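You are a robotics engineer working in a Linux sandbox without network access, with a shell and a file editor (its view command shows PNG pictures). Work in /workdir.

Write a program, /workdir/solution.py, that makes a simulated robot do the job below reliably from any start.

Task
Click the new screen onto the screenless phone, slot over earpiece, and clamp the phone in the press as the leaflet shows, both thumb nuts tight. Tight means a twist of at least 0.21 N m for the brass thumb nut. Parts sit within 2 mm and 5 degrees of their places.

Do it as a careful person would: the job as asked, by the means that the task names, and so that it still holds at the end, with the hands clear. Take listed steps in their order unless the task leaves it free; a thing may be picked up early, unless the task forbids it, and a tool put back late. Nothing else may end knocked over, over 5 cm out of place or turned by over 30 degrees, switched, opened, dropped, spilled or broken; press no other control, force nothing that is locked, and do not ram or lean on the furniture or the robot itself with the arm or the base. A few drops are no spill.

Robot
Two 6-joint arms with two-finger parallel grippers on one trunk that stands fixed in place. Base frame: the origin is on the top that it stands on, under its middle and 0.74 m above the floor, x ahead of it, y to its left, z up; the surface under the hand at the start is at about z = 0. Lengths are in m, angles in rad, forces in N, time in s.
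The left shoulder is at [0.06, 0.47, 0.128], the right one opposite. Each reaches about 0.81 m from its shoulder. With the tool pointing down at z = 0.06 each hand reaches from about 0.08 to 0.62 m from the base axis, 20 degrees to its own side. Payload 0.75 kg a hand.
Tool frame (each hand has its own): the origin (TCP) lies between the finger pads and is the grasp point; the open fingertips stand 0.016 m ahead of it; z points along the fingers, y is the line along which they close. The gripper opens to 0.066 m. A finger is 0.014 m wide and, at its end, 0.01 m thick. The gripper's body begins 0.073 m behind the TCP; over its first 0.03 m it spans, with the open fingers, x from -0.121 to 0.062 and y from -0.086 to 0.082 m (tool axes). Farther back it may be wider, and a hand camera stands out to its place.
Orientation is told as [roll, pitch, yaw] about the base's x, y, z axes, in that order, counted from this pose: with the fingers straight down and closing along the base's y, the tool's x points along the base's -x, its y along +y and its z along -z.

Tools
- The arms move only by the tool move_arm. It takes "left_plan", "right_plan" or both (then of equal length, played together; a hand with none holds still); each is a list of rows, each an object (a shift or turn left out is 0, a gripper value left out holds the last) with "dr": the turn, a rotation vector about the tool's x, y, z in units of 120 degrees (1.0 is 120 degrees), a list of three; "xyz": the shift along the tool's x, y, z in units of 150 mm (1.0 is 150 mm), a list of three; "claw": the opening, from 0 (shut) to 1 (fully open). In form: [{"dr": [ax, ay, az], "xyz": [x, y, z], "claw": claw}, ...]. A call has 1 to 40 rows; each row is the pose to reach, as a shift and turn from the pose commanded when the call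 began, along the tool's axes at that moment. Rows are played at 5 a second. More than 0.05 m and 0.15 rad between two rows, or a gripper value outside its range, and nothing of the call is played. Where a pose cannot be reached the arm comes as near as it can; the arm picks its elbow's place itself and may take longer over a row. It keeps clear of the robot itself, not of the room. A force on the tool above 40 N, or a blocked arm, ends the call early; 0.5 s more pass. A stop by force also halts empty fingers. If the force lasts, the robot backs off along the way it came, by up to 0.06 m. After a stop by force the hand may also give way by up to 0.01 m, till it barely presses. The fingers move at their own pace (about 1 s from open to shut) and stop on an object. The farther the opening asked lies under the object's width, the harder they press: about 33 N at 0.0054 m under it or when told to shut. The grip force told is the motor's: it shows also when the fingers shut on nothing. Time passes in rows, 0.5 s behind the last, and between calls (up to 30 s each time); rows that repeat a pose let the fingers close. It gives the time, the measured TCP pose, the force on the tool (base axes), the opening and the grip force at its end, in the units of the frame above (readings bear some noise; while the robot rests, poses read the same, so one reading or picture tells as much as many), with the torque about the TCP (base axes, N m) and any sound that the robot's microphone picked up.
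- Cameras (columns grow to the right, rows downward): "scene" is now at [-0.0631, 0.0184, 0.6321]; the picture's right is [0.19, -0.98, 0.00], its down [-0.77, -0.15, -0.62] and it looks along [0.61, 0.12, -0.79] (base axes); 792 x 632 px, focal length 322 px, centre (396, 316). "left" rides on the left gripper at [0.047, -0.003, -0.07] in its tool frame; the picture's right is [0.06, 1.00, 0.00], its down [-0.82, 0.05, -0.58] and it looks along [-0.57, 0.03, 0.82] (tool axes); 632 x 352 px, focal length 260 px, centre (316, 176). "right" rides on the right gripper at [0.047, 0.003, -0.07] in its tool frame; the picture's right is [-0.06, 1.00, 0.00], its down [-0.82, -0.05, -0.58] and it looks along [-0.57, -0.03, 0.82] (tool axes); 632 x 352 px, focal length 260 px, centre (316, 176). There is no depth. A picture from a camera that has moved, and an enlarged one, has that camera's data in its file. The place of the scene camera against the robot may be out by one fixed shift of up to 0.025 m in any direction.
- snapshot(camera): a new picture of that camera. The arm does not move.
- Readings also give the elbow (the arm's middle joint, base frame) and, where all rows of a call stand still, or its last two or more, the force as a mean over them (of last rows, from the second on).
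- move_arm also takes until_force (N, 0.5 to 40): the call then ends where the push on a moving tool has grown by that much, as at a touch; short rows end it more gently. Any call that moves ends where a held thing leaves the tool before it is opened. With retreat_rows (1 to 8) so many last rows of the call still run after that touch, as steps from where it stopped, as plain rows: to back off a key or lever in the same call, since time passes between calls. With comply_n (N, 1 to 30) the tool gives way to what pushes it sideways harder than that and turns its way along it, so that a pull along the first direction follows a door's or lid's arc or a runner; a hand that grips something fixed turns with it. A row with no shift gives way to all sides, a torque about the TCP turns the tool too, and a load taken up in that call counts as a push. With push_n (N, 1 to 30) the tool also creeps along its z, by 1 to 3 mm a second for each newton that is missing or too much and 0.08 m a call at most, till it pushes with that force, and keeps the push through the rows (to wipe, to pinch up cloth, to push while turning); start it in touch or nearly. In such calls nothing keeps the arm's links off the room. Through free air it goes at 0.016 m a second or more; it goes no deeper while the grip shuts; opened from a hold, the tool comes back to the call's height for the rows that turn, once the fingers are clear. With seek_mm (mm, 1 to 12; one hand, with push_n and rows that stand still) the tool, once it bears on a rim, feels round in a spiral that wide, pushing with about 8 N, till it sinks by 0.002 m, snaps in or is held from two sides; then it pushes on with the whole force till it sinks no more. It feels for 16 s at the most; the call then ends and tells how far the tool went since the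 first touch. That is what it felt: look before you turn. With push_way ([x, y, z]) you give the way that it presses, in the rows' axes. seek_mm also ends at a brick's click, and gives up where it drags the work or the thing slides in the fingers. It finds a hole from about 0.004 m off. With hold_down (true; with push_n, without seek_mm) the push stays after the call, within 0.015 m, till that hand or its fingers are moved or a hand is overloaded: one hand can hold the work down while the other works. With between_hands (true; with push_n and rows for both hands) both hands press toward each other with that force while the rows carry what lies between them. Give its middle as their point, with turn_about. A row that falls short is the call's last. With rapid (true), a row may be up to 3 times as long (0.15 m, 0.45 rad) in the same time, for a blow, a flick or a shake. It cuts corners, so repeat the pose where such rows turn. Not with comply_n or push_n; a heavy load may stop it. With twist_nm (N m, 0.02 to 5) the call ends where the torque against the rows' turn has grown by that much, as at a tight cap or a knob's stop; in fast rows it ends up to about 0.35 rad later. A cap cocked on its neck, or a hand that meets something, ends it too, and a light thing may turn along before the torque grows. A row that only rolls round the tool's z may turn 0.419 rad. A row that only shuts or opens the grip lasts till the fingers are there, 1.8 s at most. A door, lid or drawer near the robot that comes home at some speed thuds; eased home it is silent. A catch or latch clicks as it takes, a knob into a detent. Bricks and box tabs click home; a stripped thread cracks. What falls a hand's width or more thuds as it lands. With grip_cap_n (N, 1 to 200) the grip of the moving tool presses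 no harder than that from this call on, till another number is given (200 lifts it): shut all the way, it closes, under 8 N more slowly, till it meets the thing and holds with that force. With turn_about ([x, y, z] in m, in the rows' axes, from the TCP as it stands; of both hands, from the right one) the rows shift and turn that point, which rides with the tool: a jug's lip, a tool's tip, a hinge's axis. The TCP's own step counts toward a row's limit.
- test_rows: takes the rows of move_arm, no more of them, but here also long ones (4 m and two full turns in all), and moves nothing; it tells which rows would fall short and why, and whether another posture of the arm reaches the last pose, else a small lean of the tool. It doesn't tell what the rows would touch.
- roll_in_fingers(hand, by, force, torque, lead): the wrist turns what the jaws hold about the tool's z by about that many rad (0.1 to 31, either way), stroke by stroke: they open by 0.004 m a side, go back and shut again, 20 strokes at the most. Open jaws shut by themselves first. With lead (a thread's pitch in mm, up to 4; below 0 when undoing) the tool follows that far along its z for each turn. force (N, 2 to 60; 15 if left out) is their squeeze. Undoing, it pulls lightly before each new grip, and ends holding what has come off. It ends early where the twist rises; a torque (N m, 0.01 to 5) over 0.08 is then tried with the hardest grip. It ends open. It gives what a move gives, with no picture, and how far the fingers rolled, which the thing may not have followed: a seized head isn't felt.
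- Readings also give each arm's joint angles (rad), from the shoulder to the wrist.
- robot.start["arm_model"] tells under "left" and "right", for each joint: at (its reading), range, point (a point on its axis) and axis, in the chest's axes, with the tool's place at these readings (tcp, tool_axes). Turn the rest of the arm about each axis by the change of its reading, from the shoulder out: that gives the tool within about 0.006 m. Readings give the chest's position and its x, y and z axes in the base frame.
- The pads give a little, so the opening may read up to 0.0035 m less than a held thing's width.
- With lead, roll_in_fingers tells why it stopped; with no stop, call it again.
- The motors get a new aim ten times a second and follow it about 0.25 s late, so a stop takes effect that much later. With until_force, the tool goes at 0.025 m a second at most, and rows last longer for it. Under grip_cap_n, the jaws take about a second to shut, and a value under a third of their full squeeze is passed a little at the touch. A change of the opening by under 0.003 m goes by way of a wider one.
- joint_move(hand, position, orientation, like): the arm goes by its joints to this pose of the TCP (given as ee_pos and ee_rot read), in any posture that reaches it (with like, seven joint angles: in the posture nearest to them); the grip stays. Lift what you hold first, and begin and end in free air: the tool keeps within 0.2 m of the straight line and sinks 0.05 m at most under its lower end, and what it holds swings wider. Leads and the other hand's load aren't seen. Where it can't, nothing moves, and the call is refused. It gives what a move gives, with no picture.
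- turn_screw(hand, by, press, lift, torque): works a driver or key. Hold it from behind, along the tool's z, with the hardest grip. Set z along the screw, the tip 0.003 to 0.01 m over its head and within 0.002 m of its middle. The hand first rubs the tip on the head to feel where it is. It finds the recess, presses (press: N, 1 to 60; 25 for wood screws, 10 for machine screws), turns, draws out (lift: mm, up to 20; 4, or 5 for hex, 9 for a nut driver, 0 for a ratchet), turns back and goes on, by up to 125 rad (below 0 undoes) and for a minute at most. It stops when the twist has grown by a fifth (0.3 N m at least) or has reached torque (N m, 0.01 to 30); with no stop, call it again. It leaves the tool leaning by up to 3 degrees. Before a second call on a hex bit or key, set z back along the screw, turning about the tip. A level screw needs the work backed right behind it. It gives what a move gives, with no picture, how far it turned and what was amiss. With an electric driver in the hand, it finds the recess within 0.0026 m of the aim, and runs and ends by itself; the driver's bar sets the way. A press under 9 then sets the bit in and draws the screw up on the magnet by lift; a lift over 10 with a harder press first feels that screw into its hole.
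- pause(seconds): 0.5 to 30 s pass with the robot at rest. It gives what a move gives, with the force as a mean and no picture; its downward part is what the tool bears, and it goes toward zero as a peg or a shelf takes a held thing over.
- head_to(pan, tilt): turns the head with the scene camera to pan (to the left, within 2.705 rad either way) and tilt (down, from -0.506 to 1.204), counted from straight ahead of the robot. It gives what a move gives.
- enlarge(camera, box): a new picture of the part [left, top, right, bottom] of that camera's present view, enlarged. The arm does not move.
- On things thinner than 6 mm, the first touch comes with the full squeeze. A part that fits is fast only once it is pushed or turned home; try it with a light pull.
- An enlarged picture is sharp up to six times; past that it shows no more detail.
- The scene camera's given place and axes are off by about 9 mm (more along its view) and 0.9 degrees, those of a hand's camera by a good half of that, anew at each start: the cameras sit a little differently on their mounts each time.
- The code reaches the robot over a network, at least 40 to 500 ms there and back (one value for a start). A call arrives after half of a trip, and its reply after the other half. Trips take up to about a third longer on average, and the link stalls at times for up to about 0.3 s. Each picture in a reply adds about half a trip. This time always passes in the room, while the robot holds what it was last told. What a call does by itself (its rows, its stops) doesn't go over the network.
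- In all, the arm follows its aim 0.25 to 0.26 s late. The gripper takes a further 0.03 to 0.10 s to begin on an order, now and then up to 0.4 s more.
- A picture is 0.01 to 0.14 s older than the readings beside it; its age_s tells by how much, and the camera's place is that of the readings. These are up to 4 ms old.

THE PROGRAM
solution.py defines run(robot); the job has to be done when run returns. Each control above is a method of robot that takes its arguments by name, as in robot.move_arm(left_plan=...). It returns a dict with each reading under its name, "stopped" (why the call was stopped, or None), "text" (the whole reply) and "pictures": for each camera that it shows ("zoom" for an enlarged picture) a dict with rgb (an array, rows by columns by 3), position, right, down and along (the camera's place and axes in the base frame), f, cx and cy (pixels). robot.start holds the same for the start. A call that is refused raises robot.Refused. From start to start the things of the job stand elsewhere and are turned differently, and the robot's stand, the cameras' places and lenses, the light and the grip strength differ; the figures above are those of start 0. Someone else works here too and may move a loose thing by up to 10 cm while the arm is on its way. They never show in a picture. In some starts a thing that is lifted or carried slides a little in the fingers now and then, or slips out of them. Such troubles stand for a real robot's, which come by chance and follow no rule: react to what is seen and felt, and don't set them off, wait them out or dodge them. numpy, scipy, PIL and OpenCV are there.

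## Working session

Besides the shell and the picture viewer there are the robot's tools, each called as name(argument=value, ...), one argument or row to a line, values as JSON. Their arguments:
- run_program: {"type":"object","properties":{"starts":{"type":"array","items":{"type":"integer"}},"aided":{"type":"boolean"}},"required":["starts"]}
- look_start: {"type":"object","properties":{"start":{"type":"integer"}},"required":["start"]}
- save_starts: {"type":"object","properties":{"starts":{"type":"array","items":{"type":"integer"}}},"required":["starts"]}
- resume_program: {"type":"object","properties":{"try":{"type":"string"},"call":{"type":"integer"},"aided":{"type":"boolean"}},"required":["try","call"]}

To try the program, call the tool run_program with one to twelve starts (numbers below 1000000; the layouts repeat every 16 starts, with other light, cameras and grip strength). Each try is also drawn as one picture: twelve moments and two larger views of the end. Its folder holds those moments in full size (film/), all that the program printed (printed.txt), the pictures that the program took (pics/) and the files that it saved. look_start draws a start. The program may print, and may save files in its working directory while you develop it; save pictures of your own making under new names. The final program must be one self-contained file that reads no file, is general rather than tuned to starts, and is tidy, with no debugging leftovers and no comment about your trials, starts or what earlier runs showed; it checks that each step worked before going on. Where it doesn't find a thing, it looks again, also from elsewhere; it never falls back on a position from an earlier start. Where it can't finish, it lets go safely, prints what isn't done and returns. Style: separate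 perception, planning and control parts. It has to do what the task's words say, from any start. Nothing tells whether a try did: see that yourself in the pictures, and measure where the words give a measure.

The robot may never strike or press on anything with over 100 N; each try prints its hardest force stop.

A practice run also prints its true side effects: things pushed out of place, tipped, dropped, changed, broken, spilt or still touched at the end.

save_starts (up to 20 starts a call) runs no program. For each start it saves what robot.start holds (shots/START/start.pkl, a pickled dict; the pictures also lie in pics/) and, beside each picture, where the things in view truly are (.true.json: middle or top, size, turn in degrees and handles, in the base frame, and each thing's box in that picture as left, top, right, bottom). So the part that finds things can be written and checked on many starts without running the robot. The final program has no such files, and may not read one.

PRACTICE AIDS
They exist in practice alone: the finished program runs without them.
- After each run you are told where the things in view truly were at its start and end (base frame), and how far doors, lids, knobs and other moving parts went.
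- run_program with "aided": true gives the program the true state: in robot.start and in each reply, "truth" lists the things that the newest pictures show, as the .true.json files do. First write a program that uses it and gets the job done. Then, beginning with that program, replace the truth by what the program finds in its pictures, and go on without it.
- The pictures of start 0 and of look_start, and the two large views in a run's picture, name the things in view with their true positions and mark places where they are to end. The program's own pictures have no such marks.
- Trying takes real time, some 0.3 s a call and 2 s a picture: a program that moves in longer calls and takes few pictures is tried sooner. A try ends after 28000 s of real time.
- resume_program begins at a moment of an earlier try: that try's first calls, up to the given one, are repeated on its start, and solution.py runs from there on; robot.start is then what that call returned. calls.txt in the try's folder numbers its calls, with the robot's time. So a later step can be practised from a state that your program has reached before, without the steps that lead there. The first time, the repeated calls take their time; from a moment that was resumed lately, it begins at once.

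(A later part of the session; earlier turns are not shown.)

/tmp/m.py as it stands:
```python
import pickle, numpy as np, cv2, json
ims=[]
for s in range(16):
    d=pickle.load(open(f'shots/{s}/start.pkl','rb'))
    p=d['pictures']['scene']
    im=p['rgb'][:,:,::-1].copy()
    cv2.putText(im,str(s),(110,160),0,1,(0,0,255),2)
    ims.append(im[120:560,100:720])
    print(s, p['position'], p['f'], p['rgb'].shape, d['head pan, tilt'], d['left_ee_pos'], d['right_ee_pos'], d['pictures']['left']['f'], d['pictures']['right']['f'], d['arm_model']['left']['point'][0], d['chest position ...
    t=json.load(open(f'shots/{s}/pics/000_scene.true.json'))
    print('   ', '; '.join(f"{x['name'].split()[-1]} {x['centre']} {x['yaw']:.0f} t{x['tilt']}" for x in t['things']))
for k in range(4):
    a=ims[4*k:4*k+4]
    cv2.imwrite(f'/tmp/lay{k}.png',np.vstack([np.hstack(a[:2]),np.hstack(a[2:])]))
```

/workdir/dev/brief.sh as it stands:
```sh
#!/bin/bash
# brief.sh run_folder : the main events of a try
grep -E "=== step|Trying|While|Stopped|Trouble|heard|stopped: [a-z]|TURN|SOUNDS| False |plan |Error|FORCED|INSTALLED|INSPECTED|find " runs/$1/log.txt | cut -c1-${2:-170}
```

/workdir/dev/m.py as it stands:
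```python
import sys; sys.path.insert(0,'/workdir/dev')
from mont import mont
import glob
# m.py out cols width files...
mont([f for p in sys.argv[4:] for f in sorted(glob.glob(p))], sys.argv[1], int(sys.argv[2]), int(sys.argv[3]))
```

View /tmp/a.png

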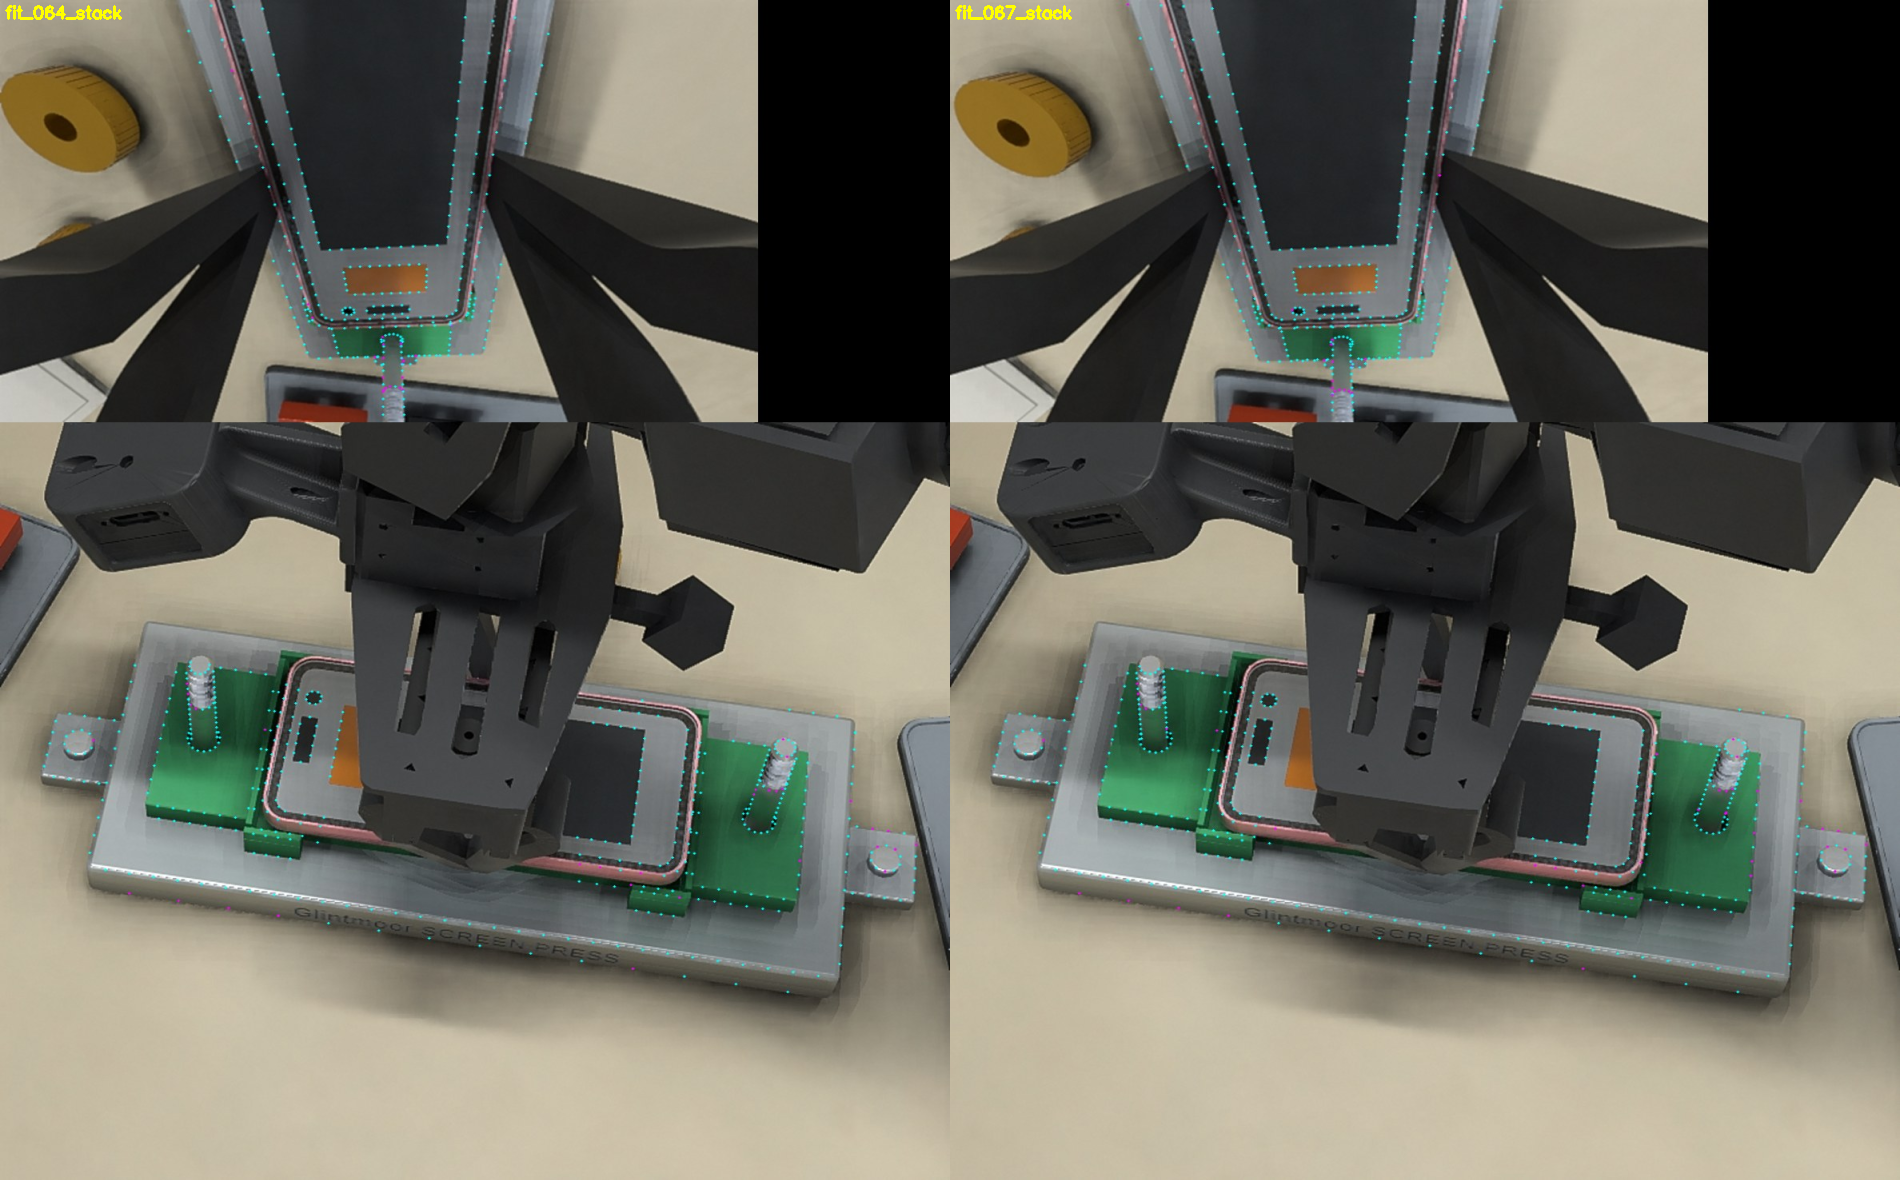

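```bash
cd /workdir; ls runs/038_start13/pics | head -12; ls runs/038_start13/pics | sed -n 90,135p | tr '\n' ' '; cat src/c_vision.py | sed -n 1,110p; sed -n '/^def candidates/,$p' src/c_vision.py
```

```text
000_left.json
000_left.png
000_right.json
000_right.png
000_scene.json
000_scene.png
004_scene.json
004_scene.png
005_zoom.json
005_zoom.png
006_zoom.json
006_zoom.png
104_zoom.png 106_right.json 106_right.png 107_zoom.json 107_zoom.png 118_scene.json 118_scene.png 119_zoom.json 119_zoom.png 122_right.json 122_right.png 123_zoom.json 123_zoom.png 125_right.json 125_right.png 127_right.json 127_right.png 132_right.json 132_right.png 135_right.json 135_right.png 136_zoom.json 136_zoom.png 138_right.json 138_right.png 139_zoom.json 139_zoom.png 141_right.json 141_right.png 142_zoom.json 142_zoom.png 144_right.json 144_right.png 145_zoom.json 145_zoom.png 149_right.json 149_right.png 150_zoom.json 150_zoom.png 152_right.json 152_right.png 153_zoom.json 153_zoom.png 155_right.json 155_right.png 156_zoom.json # =============================================================================
# Perception
# =============================================================================

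def ramp(x, low, high):
    return np.clip((x - low) / (high - low), 0, 1)


class View:
    """One picture and the camera body that took it."""

    def __init__(self, picture, camera):
        self.camera = camera
        self.rgb = np.ascontiguousarray(picture['rgb'][:, :, :3], np.float32)
        self.f = float(picture['f'])
        self.centre = np.array([picture['cx'], picture['cy']], float) - 0.5
        self.size = np.array(self.rgb.shape[1::-1])
        self._maps = {}

    def project(self, points):
        local = apply(inv(self.camera.world), points)
        depth = np.maximum(local[..., 2], 1e-3)
        return self.centre + self.f * local[..., :2] / depth[..., None], local

    def inside(self, pixels, margin=3):
        return np.all((pixels >= margin) & (pixels <= self.size - 1 - margin), axis=-1)

    def smooth(self, sigma):
        if sigma not in self._maps:
            self._maps[sigma] = cv2.GaussianBlur(self.rgb, (0, 0), sigma)
        return self._maps[sigma]

    def colour(self, name):
        """How much each pixel (0 to 1) belongs to a colour class."""
        if name not in self._maps:
            r, g, b = np.moveaxis(self.smooth(0.7), 2, 0) + 6
            value = np.maximum(np.maximum(r, g), b)
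            light = max(np.percentile(value, 85), 120)
            warmth = (r - b) / value
            if name == 'green':
                out = ramp((g - r) / g, 0.15, 0.3) * ramp((g - b) / g, 0.03, 0.12)
            elif name == 'red':
                out = ramp((r - g) / r, 0.47, 0.57)
            elif name == 'brass':
                out = ramp((g - b) / g, 0.32, 0.44) * ramp((r - g) / r, 0.55, 0.47) * ramp((r - g) / r, -0.15, -0.05)
            elif name == 'brass or glare':
                out = np.maximum(self.colour('brass'), ramp(g, 240, 250) * ramp(g - r, -16, -9))
            elif name == 'dark':
                out = ramp(value / light, 0.53, 0.21) * ramp(np.abs(warmth), 0.5, 0.35)
            elif name == 'dim':
                out = ramp(value / light, 0.75, 0.5) * ramp(np.abs(warmth), 0.5, 0.35)
            elif name == 'white':
                out = ramp(np.minimum(g, b) / light, 0.55, 0.8)
            else:
                usual = np.percentile(warmth[value > 0.6 * light], 75)
                out = ramp(usual - warmth, 0.06, 0.12) * ramp(value / light, 0.35, 0.45) * ramp((g - r) / g, 0.25, 0.15)
            self._maps[name] = out.astype(np.float32)
        return self._maps[name]

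    def ridges(self):
        """Edge strength (0 to 1) for eight directions of the edge's normal."""
        if 'ridges' not in self._maps:
            image = self.smooth(1.0)
            scale = 8 * (image.mean(axis=2, keepdims=True) + 40)
            gx, gy = cv2.Sobel(image, -1, 1, 0) / scale, cv2.Sobel(image, -1, 0, 1) / scale
            xx, xy, yy = (gx * gx).sum(2), (gx * gy).sum(2), (gy * gy).sum(2)
            maps = []
            for a in np.arange(8) * np.pi / 8:
                across = np.maximum(xx * np.cos(a) ** 2 + 2 * xy * np.cos(a) * np.sin(a) + yy * np.sin(a) ** 2, 0)
                strength = np.maximum(np.sqrt(across) - 1.5 * np.sqrt(np.maximum(xx + yy - across, 0)) - 0.008, 0)
                maps.append((strength / (strength + 0.03)).astype(np.float32))
            self._maps['ridges'] = maps
        return self._maps['ridges']


def hidden(points, eye, bodies):
    """Which of the points the bodies' solids hide from the eye."""
    out = np.zeros(len(points), bool)
    for body in bodies:
        T = inv(body.world)
        start, end = apply(T, points), apply(T, eye)
        for planes in body.shape.solids:
            a = start @ planes[:, :3].T + planes[:, 3] + 0.12 * MM
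            b = planes[:, :3] @ end + planes[:, 3] + 0.12 * MM
            if np.all(b < 0):
                continue
            cross = a / np.where(np.abs(a - b) < 1e-12, 1e-12, a - b)
            enter = np.where(a > 0, np.where(b > 0, 2.0, cross), 0.0).max(axis=1)
            leave = np.where((a <= 0) & (b > 0), cross, 1.0).min(axis=1)
            out |= enter < leave
    return out


def patch_points(view, body, box, blockers):
    """The visible ones of 21 points on a colour patch (x0, x1, y0, y1) of a body."""
    grid = [(x * MM, y * MM, body.shape.top) for x in np.linspace(*box[:2], 7) for y in np.linspace(*box[2:], 3)]
    points = apply(body.world, grid)
    others = [other for other in blockers if other is not body]
    return points[view.inside(view.project(points)[0]) & ~hidden(points, view.camera.world[:3, 3], others)]


def colour_share(view, body, blockers):
    """The share of a body's visible patches that have their colour."""
    shares, weights = [], []
    for name, weight, *box in body.shape.patches:
        u, v = view.project(patch_points(view, body, box, blockers))[0].round().astype(int).T
        if weight > 0 and len(u):
            shares.append(view.colour(name)[v, u].mean())
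            weights.append(weight * len(u))
    return float(np.average(shares, weights=weights)) if shares else 0.0
def candidates(view, shape, height, area, count=3, tilt=0.0):
    """The best places (score, pose) by its colours for a shape in an area (x0, x1, y0, y1), flat or tilted sideways."""
    cell = 3 * MM if shape.length > 0.05 else 1.5 * MM
    margin = int((shape.length / 2 + 15 * MM) / cell)
    corners = np.array([(x, y) for x in area[:2] for y in area[2:]])
    lens = np.array([[view.f, 0, view.centre[0]], [0, view.f, view.centre[1]], [0, 0, 1]]) @ inv(view.camera.world)[:3]
    ray = view.camera.world[:3, 3] - (*corners.mean(axis=0), height)
    found = []
    for yaw in np.arange(0, max(shape.symmetry, DEG), 5 * DEG):
        T = flat(0, 0, height, yaw) @ pose(turn=(tilt, 0, 0))
        plane = pose(apply(T, (0, 0, shape.top)) * (0, 0, 1))
        plane[:2, :2] = T[:2, :2] - np.outer(ray[:2] / ray[2], T[2, :2])
        if np.linalg.det(plane) < 0.25:
            continue
        extent = corners @ np.linalg.inv(plane[:2, :2]).T
        low = extent.min(axis=0)
        grid = np.array([[0, cell, low[0] - margin * cell], [cell, 0, low[1] - margin * cell], [0, 0, 0], [0, 0, 1]])
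        i, j, score = patch_scores(view, shape, lens @ plane @ grid, (np.ptp(extent, axis=0) / cell).astype(int) + 1, margin, cell)
        ground = (low + cell * np.c_[i, j]) @ plane[:2, :2].T
        score[((ground < area[0::2]) | (ground > area[1::2])).any(axis=1)] = 0
        for _ in range(count if len(i) else 0):
            k = score.argmax()
            found.append((float(score[k]), shifted(T, (*(ground[k] - shape.top * T[:2, 2]), 0))))
            score[np.hypot(i - i[k], j - j[k]) < 0.7 * shape.width / cell] = 0
    best = []
    for score, T in sorted(found, key=lambda item: -item[0]):
        if len(best) < count and score > 0.1 and all(norm(T[:3, 3] - other[:3, 3]) > 0.7 * shape.width for _, other in best):
            best.append((score, T))
    return best


def patch_scores(view, shape, warp, size, margin, cell):
    """The cells of a grid (laid on the picture by warp) that show a shape's main colour, and how well all its colours fit."""
    n, m = size
    sums = {name: cv2.integral(cv2.warpPerspective(view.colour(name), warp, (m + 2 * margin, n + 2 * margin),
                                                   flags=cv2.INTER_LINEAR | cv2.WARP_INVERSE_MAP))
            for name in {patch[0] for patch in shape.patches}}
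    i, j = np.mgrid[:n, :m].reshape(2, -1)
    score = np.ones(len(i))
    for k, (name, weight, *box) in enumerate(shape.patches):
        i0, i1, j0, j1 = np.round(np.array(box) * MM / cell).astype(int) + margin + (0, 1, 0, 1)
        S = sums[name]
        if k == 0:
            total = S[i1:i1 + n, j1:j1 + m] - S[i0:i0 + n, j1:j1 + m] - S[i1:i1 + n, j0:j0 + m] + S[i0:i0 + n, j0:j0 + m]
            keep = total.ravel() > 0.3 * (i1 - i0) * (j1 - j0)
            i, j, score = i[keep], j[keep], score[keep]
        total = S[i + i1, j + j1] - S[i + i0, j + j1] - S[i + i1, j + j0] + S[i + i0, j + j0]
        mean = np.clip(total / ((i1 - i0) * (j1 - j0)), 0, 1)
        score *= (0.04 + 0.96 * (mean if weight > 0 else 1 - mean)) ** abs(weight)
    return i, j, score
```

```bash
cd /workdir; ls runs/038_start13/pics/*scene.png runs/038_start15/pics/*scene.png; python3 - <<'EOF'
import cv2,numpy as np,glob
ims=[]
for r in ('038_start13','038_start15'):
    im=cv2.imread('runs/%s/pics/004_scene.png'%r)
    if im is None: im=cv2.imread(sorted(glob.glob('runs/%s/pics/*scene.png'%r))[1])
    ims.append(cv2.resize(im[120:420,180:620],None,fx=2.1,fy=2.1,interpolation=cv2.INTER_CUBIC))
cv2.imwrite('/tmp/a.png',np.hstack(ims))
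EOF
dev/brief.sh 038_start15 160 | grep -E "find|Trying|step 7|plan nut"
```

```text
runs/038_start13/pics/000_scene.png
runs/038_start13/pics/004_scene.png
runs/038_start13/pics/118_scene.png
runs/038_start13/pics/260_scene.png
runs/038_start13/pics/293_scene.png
runs/038_start13/pics/400_scene.png
runs/038_start15/pics/000_scene.png
runs/038_start15/pics/004_scene.png
runs/038_start15/pics/171_scene.png
runs/038_start15/pics/251_scene.png
runs/038_start15/pics/285_scene.png
[  5   22s] find mould True (187.5 328.5 8.5 | -2.6 -4.6 34.4) f.mould:1.00/227
[  6   28s] find plate True (417.4 384.8 13.3 | 0.6 0.1 95.5) f.plate:1.00/152
[  7   35s] find pad True (336.8 377.8 12.2 | 0.2 0.1 95.6) f.pad:0.99/152
[  8   53s] find screen True (247.5 -203.7 16.7 | 0.0 -0.1 -107.3) f.screen:1.00/156
[  9   62s] find phone True (167.2 -179.2 13.7 | 0.1 -0.2 -107.4) f.phone:0.95/222
[ 10   66s] find nut True (148.0 -279.7 3.0 | -0.1 -0.1 0.0) f.nut:0.98/81
[ 10   66s] find nut False (0.0 0.0 0.0 | 0.0 0.0 0.0) f.nut:0.98/81
[140  463s] === step 7 run the nuts down
[144  491s] find nut False (0.0 0.0 0.0 | 0.0 0.0 0.0) f.nut:0.27/102
[146  508s] find nut False (0.0 0.0 0.0 | 0.0 0.0 0.0) f.nut:0.27/102
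[148  518s] find nut False (0.0 0.0 0.0 | 0.0 0.0 0.0) f.nut:0.27/102
[152  535s] find nut False (0.0 0.0 0.0 | 0.0 0.0 0.0) f.nut:0.27/102
[154  546s] find nut True (148.3 -296.3 9.2 | 0.0 -0.7 -0.0) c.nut:0.95/77
[154  546s] plan nut ('5.36', 'right', 'grasp', '(7.9 0.0 16.1 | 0.0 30.0 0.0)', 'goal', '(317.7 137.8 55.3 | 0.0 0.0 -90.5)')
[154  546s] plan nut ('0.18', 'right', 'grasp', '(0.0 0.0 17.8 | 0.0 0.0 0.0)', 'goal', '(316.3 -30.2 55.3 | 0.0 0.0 59.5)')
[154  547s] plan nut ('0.18', 'right', 'grasp', '(0.0 0.0 17.8 | 0.0 0.0 0.0)', 'goal', '(316.3 -30.2 55.3 | 0.0 0.0 59.5)')
[154  548s] plan nut ('5.26', 'right', 'grasp', '(7.9 0.0 16.1 | 0.0 30.0 0.0)', 'goal', '(317.7 137.8 55.3 | 0.0 0.0 -90.5)')
[154  548s] plan nut ('0.18', 'right', 'grasp', '(0.0 0.0 17.8 | 0.0 0.0 0.0)', 'goal', '(316.3 -30.2 55.3 | 0.0 0.0 59.5)')
[208  732s] plan nut ('4.32', 'right', 'grasp', '(-7.9 0.0 20.1 | 0.0 -30.0 0.0)', 'goal', '(317.7 137.8 55.3 | 0.0 0.0 59.5)')
[210  746s] Trying again: the nut is not where it was.
[215  772s] find nut False (148.3 -296.3 9.2 | -0.5 0.5 135.0) f.nut:0.25/97
[217  786s] find nut False (148.3 -296.3 9.2 | -0.5 0.5 135.0) f.nut:0.25/97
[219  796s] find nut False (148.3 -296.3 9.2 | -0.5 0.5 135.0) f.nut:0.25/97
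[223  811s] find nut False (148.3 -296.3 9.2 | -0.5 0.5 135.0) f.nut:0.25/97
[225  818s] find nut False (148.3 -296.3 9.2 | -0.5 0.5 135.0) f.nut:0.25/97
[229  829s] find nut False (148.3 -296.3 9.2 | -0.5 0.5 135.0) f.nut:0.25/97
[231  834s] find nut False (148.3 -296.3 9.2 | -0.5 0.5 135.0) f.nut:0.25/97
[235  862s] find nut True (367.7 159.5 30.6 | -0.4 6.2 -0.7) c.nut:0.63/78
[238  880s] plan nut ('0.36', 'left', 'grasp', '(0.0 0.0 17.8 | 0.0 0.0 0.0)', 'goal', '(317.7 137.8 55.3 | 0.0 0.0 -45.5)')
[240  888s] Trying again: the nut is not where it was.
[245  913s] find nut False (367.7 159.5 30.6 | -5.8 -2.0 -105.6) f.nut:0.24/97
[247  927s] find nut True (419.4 155.0 -0.3 | 0.2 0.2 0.0) c.nut:0.96/80
[250  941s] plan nut ('0.32', 'left', 'grasp', '(0.0 0.0 17.8 | 0.0 0.0 0.0)', 'goal', '(317.7 137.8 55.3 | 0.0 0.0 -45.5)')
```

View /tmp/a.png

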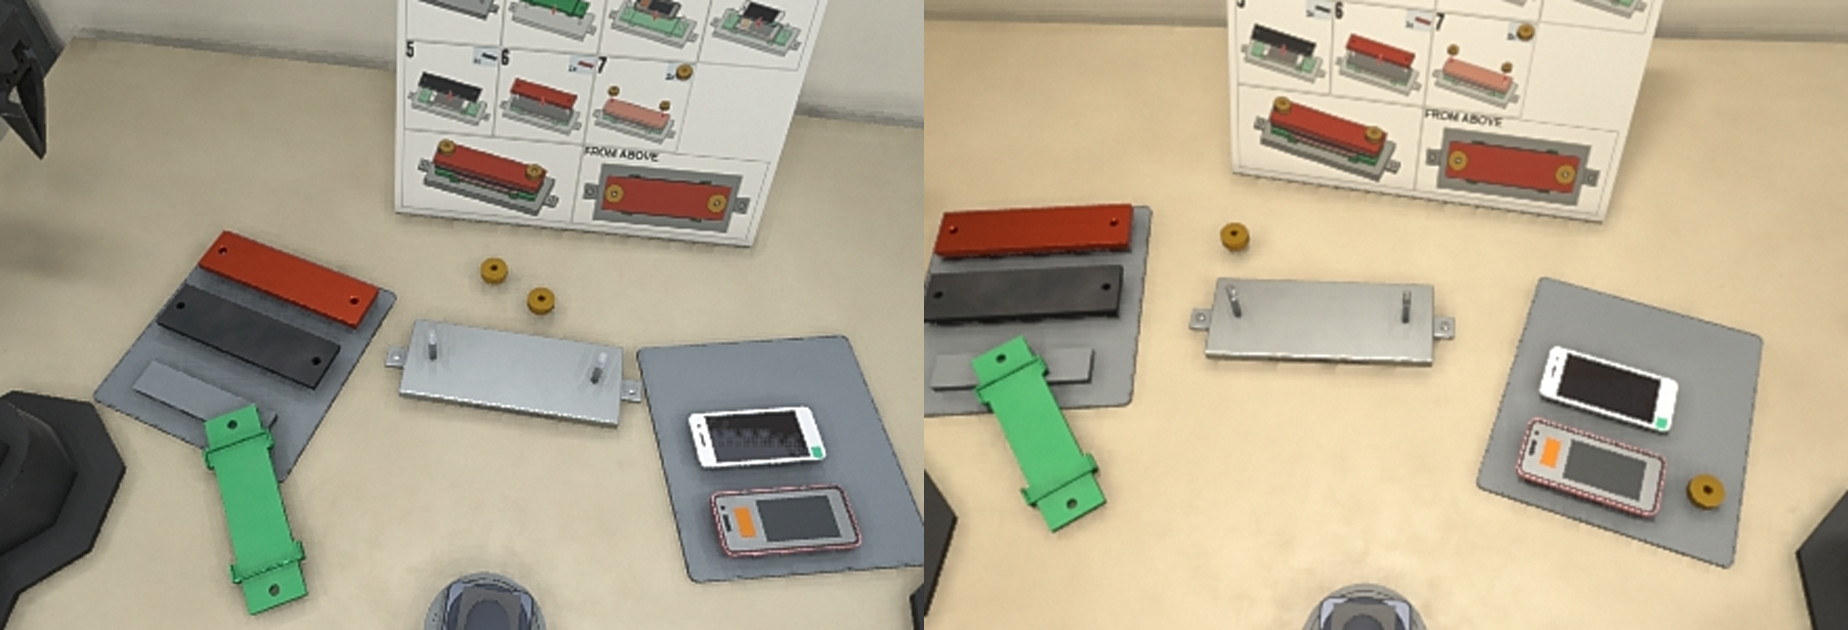

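```bash
cd /workdir; cat dev/off.py; cat dev/t6.py | head -30; python3 dev/m.py /tmp/a.png 2 900 runs/038_start13/fit_287_find.jpg runs/038_start15/fit_154_find.jpg runs/038_start15/fit_235_find.jpg runs/038_start13/fit_252_find.jpg
```

```text
import sys; sys.path.insert(0,'/workdir/dev')
from util import *
import time, os
os.chdir('/tmp')
exec(srcs(*sorted(glob.glob('/workdir/src/*.py'))))
exec(open('/workdir/dev/debug.py').read())
def _say(*a): _print('[%.0fs]' % (_time.time()-_n['t0']), *a, flush=True)
print=_print
class Fake:
    """answers pictures from a run's stored ones"""
    def __init__(s, run, scene, zooms):
        s.scene=load('/workdir/runs/%s/pics/%03d_scene'%(run,scene)); s.zooms=[load('/workdir/runs/%s/pics/%03d_zoom'%(run,k)) for k in zooms]
    def snapshot(s, camera): return {'pictures':{'scene':s.scene}}
    def enlarge(s, camera, box):
        c=np.array([(box[0]+box[2])/2,(box[1]+box[3])/2]); d=(c-[s.scene['cx'],s.scene['cy']])/s.scene['f']
        def off(z): return np.abs((d*z['f']+[z['cx'],z['cy']])/z['rgb'].shape[1::-1]-.5).max()
        z=min(s.zooms,key=off) if s.zooms else None
        return {'pictures':{'zoom':z if z is not None and off(z)<.42 else s.scene}}
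def state(run,k,robot=None):
    job=_load('/workdir/runs/%s/state_%d.pkl'%(run,k),robot)
    for n in job.bench.nuts: n.shape=nut_shape()
    job.planner=Planner(job.bench,job.arms); job.handler=Handler(job.arms,job.bench,job.planner)
    for a in job.arms: a.hand.local=pose((0.3,a.chain.shoulder[1],0.22))@DOWN
    return job
exec(open('/workdir/dev/off.py').read())
for f in sorted(glob.glob('/workdir/runs/*/state_1.pkl')):
    run=f.split('/')[-2]
    try: job=_load(f,None)
    except Exception as e: print(run,'skip'); continue
    b=job.bench; v=b.overview; v._maps={}
    r,g,bl=np.moveaxis(v.smooth(0.7),2,0)+6; val=np.maximum(np.maximum(r,g),bl); light=max(np.percentile(val,85),120)
    if b.pad not in b.known: b.pad.local=flat(.366,.254,.014,83.5*DEG)
    def at(body,box): 
        u,w=v.project(patch_points(v,body,box,[]))[0].round().astype(int).T; return np.median(val[w,u])/light
    print(run,'light %.0f pad %.2f mat %.2f %.2f'%(light,at(b.pad,(-80,80,-15,15)),at(b.pad,(-80,80,38,44)),at(b.pad,(-80,80,-44,-38))),'display %.2f battery %.2f'%(at(b.screen,(-40,40,-20,20)),at(b.phone,(-15,40,-15,15))))
```

View /tmp/a.png

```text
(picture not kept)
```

```bash
cd /workdir; sed -n 60,260p src/f_plan.py
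```

```text
                     for h in np.array([0, 8, 16, 28, 40]) * MM for y in (0.1 * h, 2.8 * MM + 0.45 * h + margin)
                     for x in np.linspace(TIP_CORNERS[0, 0] - 0.35 * h - margin, TIP_CORNERS[1, 0] + 0.22 * h + margin, 4)])


class Planner:
    """Chooses the arm and the grasp that take a part from where it is to where it belongs."""

    LEANS = np.array([0, 5, -5, 10, -10, 15, -15, 20, -20, 25, -25, 30, -30]) * DEG
    TIPS = np.array([(32, -52), (-46, 36), (25, -40), (-30, 32), (12, -45), (-15, 36), (0, -50), (0, 0)]) * DEG

    def __init__(self, bench, arms):
        self.bench, self.arms = bench, arms
        self.body_points = cloud(gripper_shape())

    def reach_cost(self, arm, T):
        stretch = arm.chain.stretch(raised(T, max(TRAVEL_HEIGHT - T[2, 3], 0)))
        roll = abs(arm.chain.guess(T)[ROLL])
        if stretch > LONGEST_STRETCH or roll > 2.8:
            return np.inf
        near_leaflet = apply(T, self.body_points[::20])[:, 0].max() - 0.5
        return 80 * max(stretch - 0.56, 0) + 0.3 * roll + 30 * max(near_leaflet, 0)

    @staticmethod
    def joints_allow(arm, T):
        for target in (T, raised(T, max(TRAVEL_HEIGHT - T[2, 3], 0))):
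            q = arm.chain.inverse(target)
            inside = np.all((q > arm.chain.limits[:, 0] + 0.08) & (q < arm.chain.limits[:, 1] - 0.08))
            if not inside or q[PITCH] < 0.3 or norm(between(arm.chain.pose(q), target)) > 1e-4:
                return False
        return True

    def crowding(self, part, T):
        """The cost of the gripper's body coming near the things other than a part."""
        room = self.bench.room(apply(T, self.body_points), [part])
        return max(6 - room / MM, 0) ** 2 / 5 if room > 0 else np.inf

    def moves(self, part, goals):
        """The possible moves with the firmest hold, the cheapest first, as far as reach can tell."""
        found = []
        alongs = {'phone': [0, 15, -15, 30, -30], 'screen': [0, 15, -15, 30, -30], 'nut': [0]}.get(part.name, [0, 12, -12])
        sources = alike(part, part.world)
        yaws = (0, np.pi) if part.shape.symmetry > np.pi else (0,)
        for arm, yaw, lean, along in product(self.arms, yaws, self.LEANS, alongs):
            grasp = grasp_pose(part, yaw, lean, along * MM, HANDLING[part.name].depth)
            starts = sorted((self.reach_cost(arm, T @ grasp), k) for k, T in enumerate(sources))[:12]
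            if starts[0][0] < np.inf:
                ends = sorted((self.reach_cost(arm, T @ grasp), k) for k, T in enumerate(goals))[:2]
                awkward = 0.08 * abs(lean) / DEG + 0.06 * abs(along)
                found += [Move(awkward + a + b, arm, sources[k], grasp, goals[j]) for a, k in starts for b, j in ends]
        return sorted((move for move in found if move.cost < np.inf), key=lambda move: move.cost)

    def rise_for(self, part, points):
        """How far points must rise to be above all things but a part."""
        return (self.bench.ground(points, [part]) - points[:, 2]).max()

    def fitted(self, part, move, sweeps):
        """The move with the fingertips no deeper than what lies under them allows. It is void if too little is held then."""
        rise, wide_rise = (self.rise_for(part, apply(move.source @ move.grasp, sweep)) / move.source[2, 2] for sweep in sweeps)
        if part.shape.top + HANDLING[part.name].depth - rise < min(0.7 * part.shape.top, 4.5 * MM):
            return move._replace(cost=np.inf)
        cost = move.cost + 0.1 * (max(rise, 0) + max(wide_rise, 0)) / MM
        return move._replace(grasp=raised(move.grasp, max(rise, 0)), cost=cost, scrapes=rise > -1.2 * MM)

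    def best(self, part, goals, avoid=()):
        """The best move that the joints allow and that leaves room for the fingers and the gripper, or None."""
        best, sweeps = Move(np.inf, *[None] * 4), [finger_sweep(part, margin * MM) for margin in (1.5, 6)]
        for move in self.moves(part, goals)[:400]:
            if move.cost >= best.cost:
                break
            move = self.fitted(part, move, sweeps)
            start, end = move.source @ move.grasp, move.goal @ move.grasp
            if move.cost < best.cost and self.joints_allow(move.arm, start) and self.joints_allow(move.arm, end):
                cost = move.cost + self.crowding(part, start) + self.crowding(part, end)
                cost += 1.5 * sum(norm(between(start, tried) * (1, 1, 1, 0.05, 0.05, 0.05)) < 6 * MM for tried in avoid)
                if cost < best.cost:
                    best = move._replace(cost=cost)
        return best if best.cost < np.inf else None

    def ways_out(self, part, without):
        """Level shifts, the shortest first, that take a part past everything to flat ground with room for the fingers."""
        sole, lengths = apply(part.world, part.shape.sole(1.5 * MM)), np.arange(1, 41) * 5 * MM
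        strips = [(x * MM, k * (part.shape.width / 2 + y * MM), 0) for x in (-20, 0, 20) for y in (10, 20) for k in (-1, 1)]
        berth = apply(level_over(part, 0), np.vstack([part.shape.sole(-4 * MM), strips]))
        highest = np.maximum(sole[:, 2], self.bench.ground(sole, without)) + 1 * MM
        found = []
        for angle in yaw_of(part.world) + np.arange(24) * 15 * DEG:
            shifts = lengths[:, None] * (np.cos(angle), np.sin(angle), 0)
            under, round_about = (self.bench.ground((points + shifts[:, None]).reshape(-1, 3), without).reshape(len(shifts), -1)
                                  for points in (sole, berth))
            passes = np.logical_and.accumulate((under <= highest).all(axis=1) & (berth[:, 0].max() + shifts[:, 0] < TABLE_FRONT))
            ends = (np.ptp(round_about, axis=1) < 0.5 * MM) & (round_about.max(axis=1) < 5 * MM) & (lengths > 18 * MM)
            found += list(shifts[passes & ends][:1])
        return sorted(found, key=norm)

    def drag(self, part, goals):
        """The arm, the tool's pose and the shift that drag a part free, pushing no nut aside if possible. Or None."""
        lying = part.local
        starts = self.approaches(flat(*apply(lying, (0, 0, part.shape.top)), yaw_of(lying)))
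        for without in ([part], [part] + [nut for nut in self.bench.nuts if nut not in self.bench.stack]):
            options = []
            for shift in self.ways_out(part, without)[:10]:
                hands = [(arm, T) for arm, T in starts
                         if self.reach_cost(arm, shifted(T, shift)) < np.inf and self.joints_allow(arm, shifted(T, shift))]
                if hands and len(options) < 4:
                    part.local = shifted(level_over(part, 3 * MM), shift)
                    move = self.best(part, goals)
                    part.local = lying
                    options.append((25 * norm(shift) + (8 if move is None else move.cost), *hands[0], shift))
            if options:
                return min(options, key=lambda option: option[0])[1:]
        return None

    def bare_spots(self, shape, side):
        """Level poses on the bare table within reach of both arms, those toward a side (y) first."""
        spots = [flat(x, y, 0, yaw) for x in np.arange(0.12, 0.25, 0.02) for y in np.arange(-0.2, 0.21, 0.04)
                 for yaw in ((np.pi / 2, np.pi / 3, 2 * np.pi / 3) if shape.symmetry else (0,))]
        return sorted((T for T in spots if self.bench.is_bare(T, shape)), key=lambda T: norm(T[:2, 3] - (0.17, side)))

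    def relay(self, part, goals):
        """A move to a bare spot from which the other arm can go on, or None."""
        moves = (self.best(part, alike(part, spot)) for spot in self.bare_spots(part.shape, 0.3 * goals[0][1, 3])[:4])
        return next((move for move in moves if move is not None), None)

    def cost_at(self, arm, part, T):
        """The cost of a far leaning tool's pose by reach, by room and by how awkward it is for the wrist."""
        cost = self.reach_cost(arm, T)
        if cost == np.inf or not self.joints_allow(arm, T):
            return np.inf
        q = arm.chain.inverse(T)
        return cost + self.crowding(part, T) + 2 * max(abs(q[FOREARM]) - 0.9, 0) + 3 * max(0.8 - q[PITCH], 0)

    def tipping(self, nut):
        """A move that tips a nut from its back to its rim, or from its rim upright, by leaning the hand over. Or None."""
        axis, middle = nut.world[:3, 2], apply(nut.world, WHEEL_MIDDLE)
        yaws = np.arctan2(axis[1], axis[0]) + np.arange(12) * 30 * DEG
        sweeps, options = [finger_sweep(nut, margin * MM) for margin in (1.5, 5)], []
        for yaw, (first, then) in product(yaws, self.TIPS):
            start = shifted(tool_over(yaw, first, middle[2] - 5 * MM, FINGER_PAD), middle * (1, 1, 0))
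            rise, wide_rise = (self.rise_for(nut, apply(start, sweep)) for sweep in sweeps)
            grasp = inv(nut.world) @ raised(start, max(rise + 2 * MM, 0))
            left = tilt_of(tool_over(0, then, 0) @ inv(grasp))
            if abs(start[:3, 1] @ axis) < 0.2 and rise < 2.5 * MM:
                cost = 0.03 * max(left / DEG - 20, 0) + 6 * (left > 62 * DEG) + 6 * (left > 106 * DEG) + 0.1 * max(wide_rise, 0) / MM
                options += [(cost + self.cost_at(arm, nut, nut.world @ grasp), arm, grasp, then) for arm in self.arms]
        best, spots = Move(np.inf, *[None] * 4), self.bare_spots(nut.shape, middle[1])[:36:2]
        for cost, arm, grasp, lean in sorted(options, key=lambda option: option[0])[:8]:
            for spot, yaw in product(spots if cost < best.cost else (), yaws):
                goal = spot @ tool_over(yaw, lean, 0, FINGER_PAD) @ inv(grasp)
                goal = raised(goal, -nut.shape.lowest(goal))
                again = shifted(tool_over(yaw, 0, 10 * MM), spot[:3, 3])
                total = cost + self.reach_cost(arm, again) + 3 * norm(spot[:2, 3] - middle[:2])
                if total < best.cost:
                    total += self.cost_at(arm, nut, goal @ grasp)
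                    best = min(best, Move(total, arm, nut.world, grasp, goal), key=lambda move: move.cost)
        return best if best.cost < np.inf else None

    def approaches(self, spot, centre=FINGER_TIP):
        """Arms and tool poses with the fingertips at a level pose, the easiest first."""
        options = []
        for arm, yaw, lean in product(self.arms, np.arange(0, 360, 30) * DEG, self.LEANS):
            T = spot @ tool_over(yaw, lean, 0, centre)
            options.append((self.reach_cost(arm, T) + 0.08 * abs(lean) / DEG + 1.2 * abs(np.sin(yaw)), arm, T))
        options = sorted((option for option in options if option[0] < np.inf), key=lambda option: option[0])[:16]
        options = [(cost + self.crowding(None, T), arm, T) for cost, arm, T in options if self.joints_allow(arm, T)]
        return [option[1:] for option in sorted(options, key=lambda option: option[0]) if option[0] < np.inf]

    def staging(self, arm, part, entry):
        """Poses that take a held part over open ground to beside the press, where a fall does the least harm."""
        x, y, _ = (part.world - self.bench.press.world)[:3, 3]
        beyond = x > 0 and abs(y) < 0.1 + part.shape.length / 2
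        for beside in ([85 * MM, 45 * MM] if beyond else []) + [max(-85 * MM, 0.2 - entry[0, 3])]:
            stage = shifted(entry, (beside, 0, 0))
            corner = shifted(stage, (0, np.clip((part.world - entry)[1, 3], -0.19, 0.19), 0))
            way = [T for T in (corner, stage) if self.reach_cost(arm, T @ inv(part.local)) < np.inf]
            if way and way[-1] is stage:
                return way
        return [stage]

    def touch(self, part, x, y):
        """The arm and the tool's pose with which shut fingers press on a point of a part's top."""
        options = self.approaches(flat(*apply(part.world, (x, y, part.shape.top)), yaw_of(part.world)))
        demand(options, 'the %s is out of reach' % part.name)
        return options[0]

    def lookouts(self, x, y):
        """Arms and tool poses, from two sides at most, from which a hand's camera looks down on a spot."""
        options = self.approaches(flat(x, y, 0.15, 0), centre=(-0.05, 0, 0.16))
        return options[:1] + [option for option in options if option[1][:3, 0] @ options[0][1][:3, 0] < 0.6][:1]

    def turner(self, nut):
        """The arm that reaches a nut best with an upright hand, and that hand's pose in mid-stroke."""
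        T = flat(*nut.world[:2, 3], PLATE_TOP, 0) @ grasp_pose(nut, 0, 0, 0, -6.5 * MM)
        arm = min(self.arms, key=lambda arm: arm.chain.stretch(T))
        return arm, T @ pose(turn=(0, 0, -arm.chain.clockwise * arm.chain.guess(T)[ROLL]))
```

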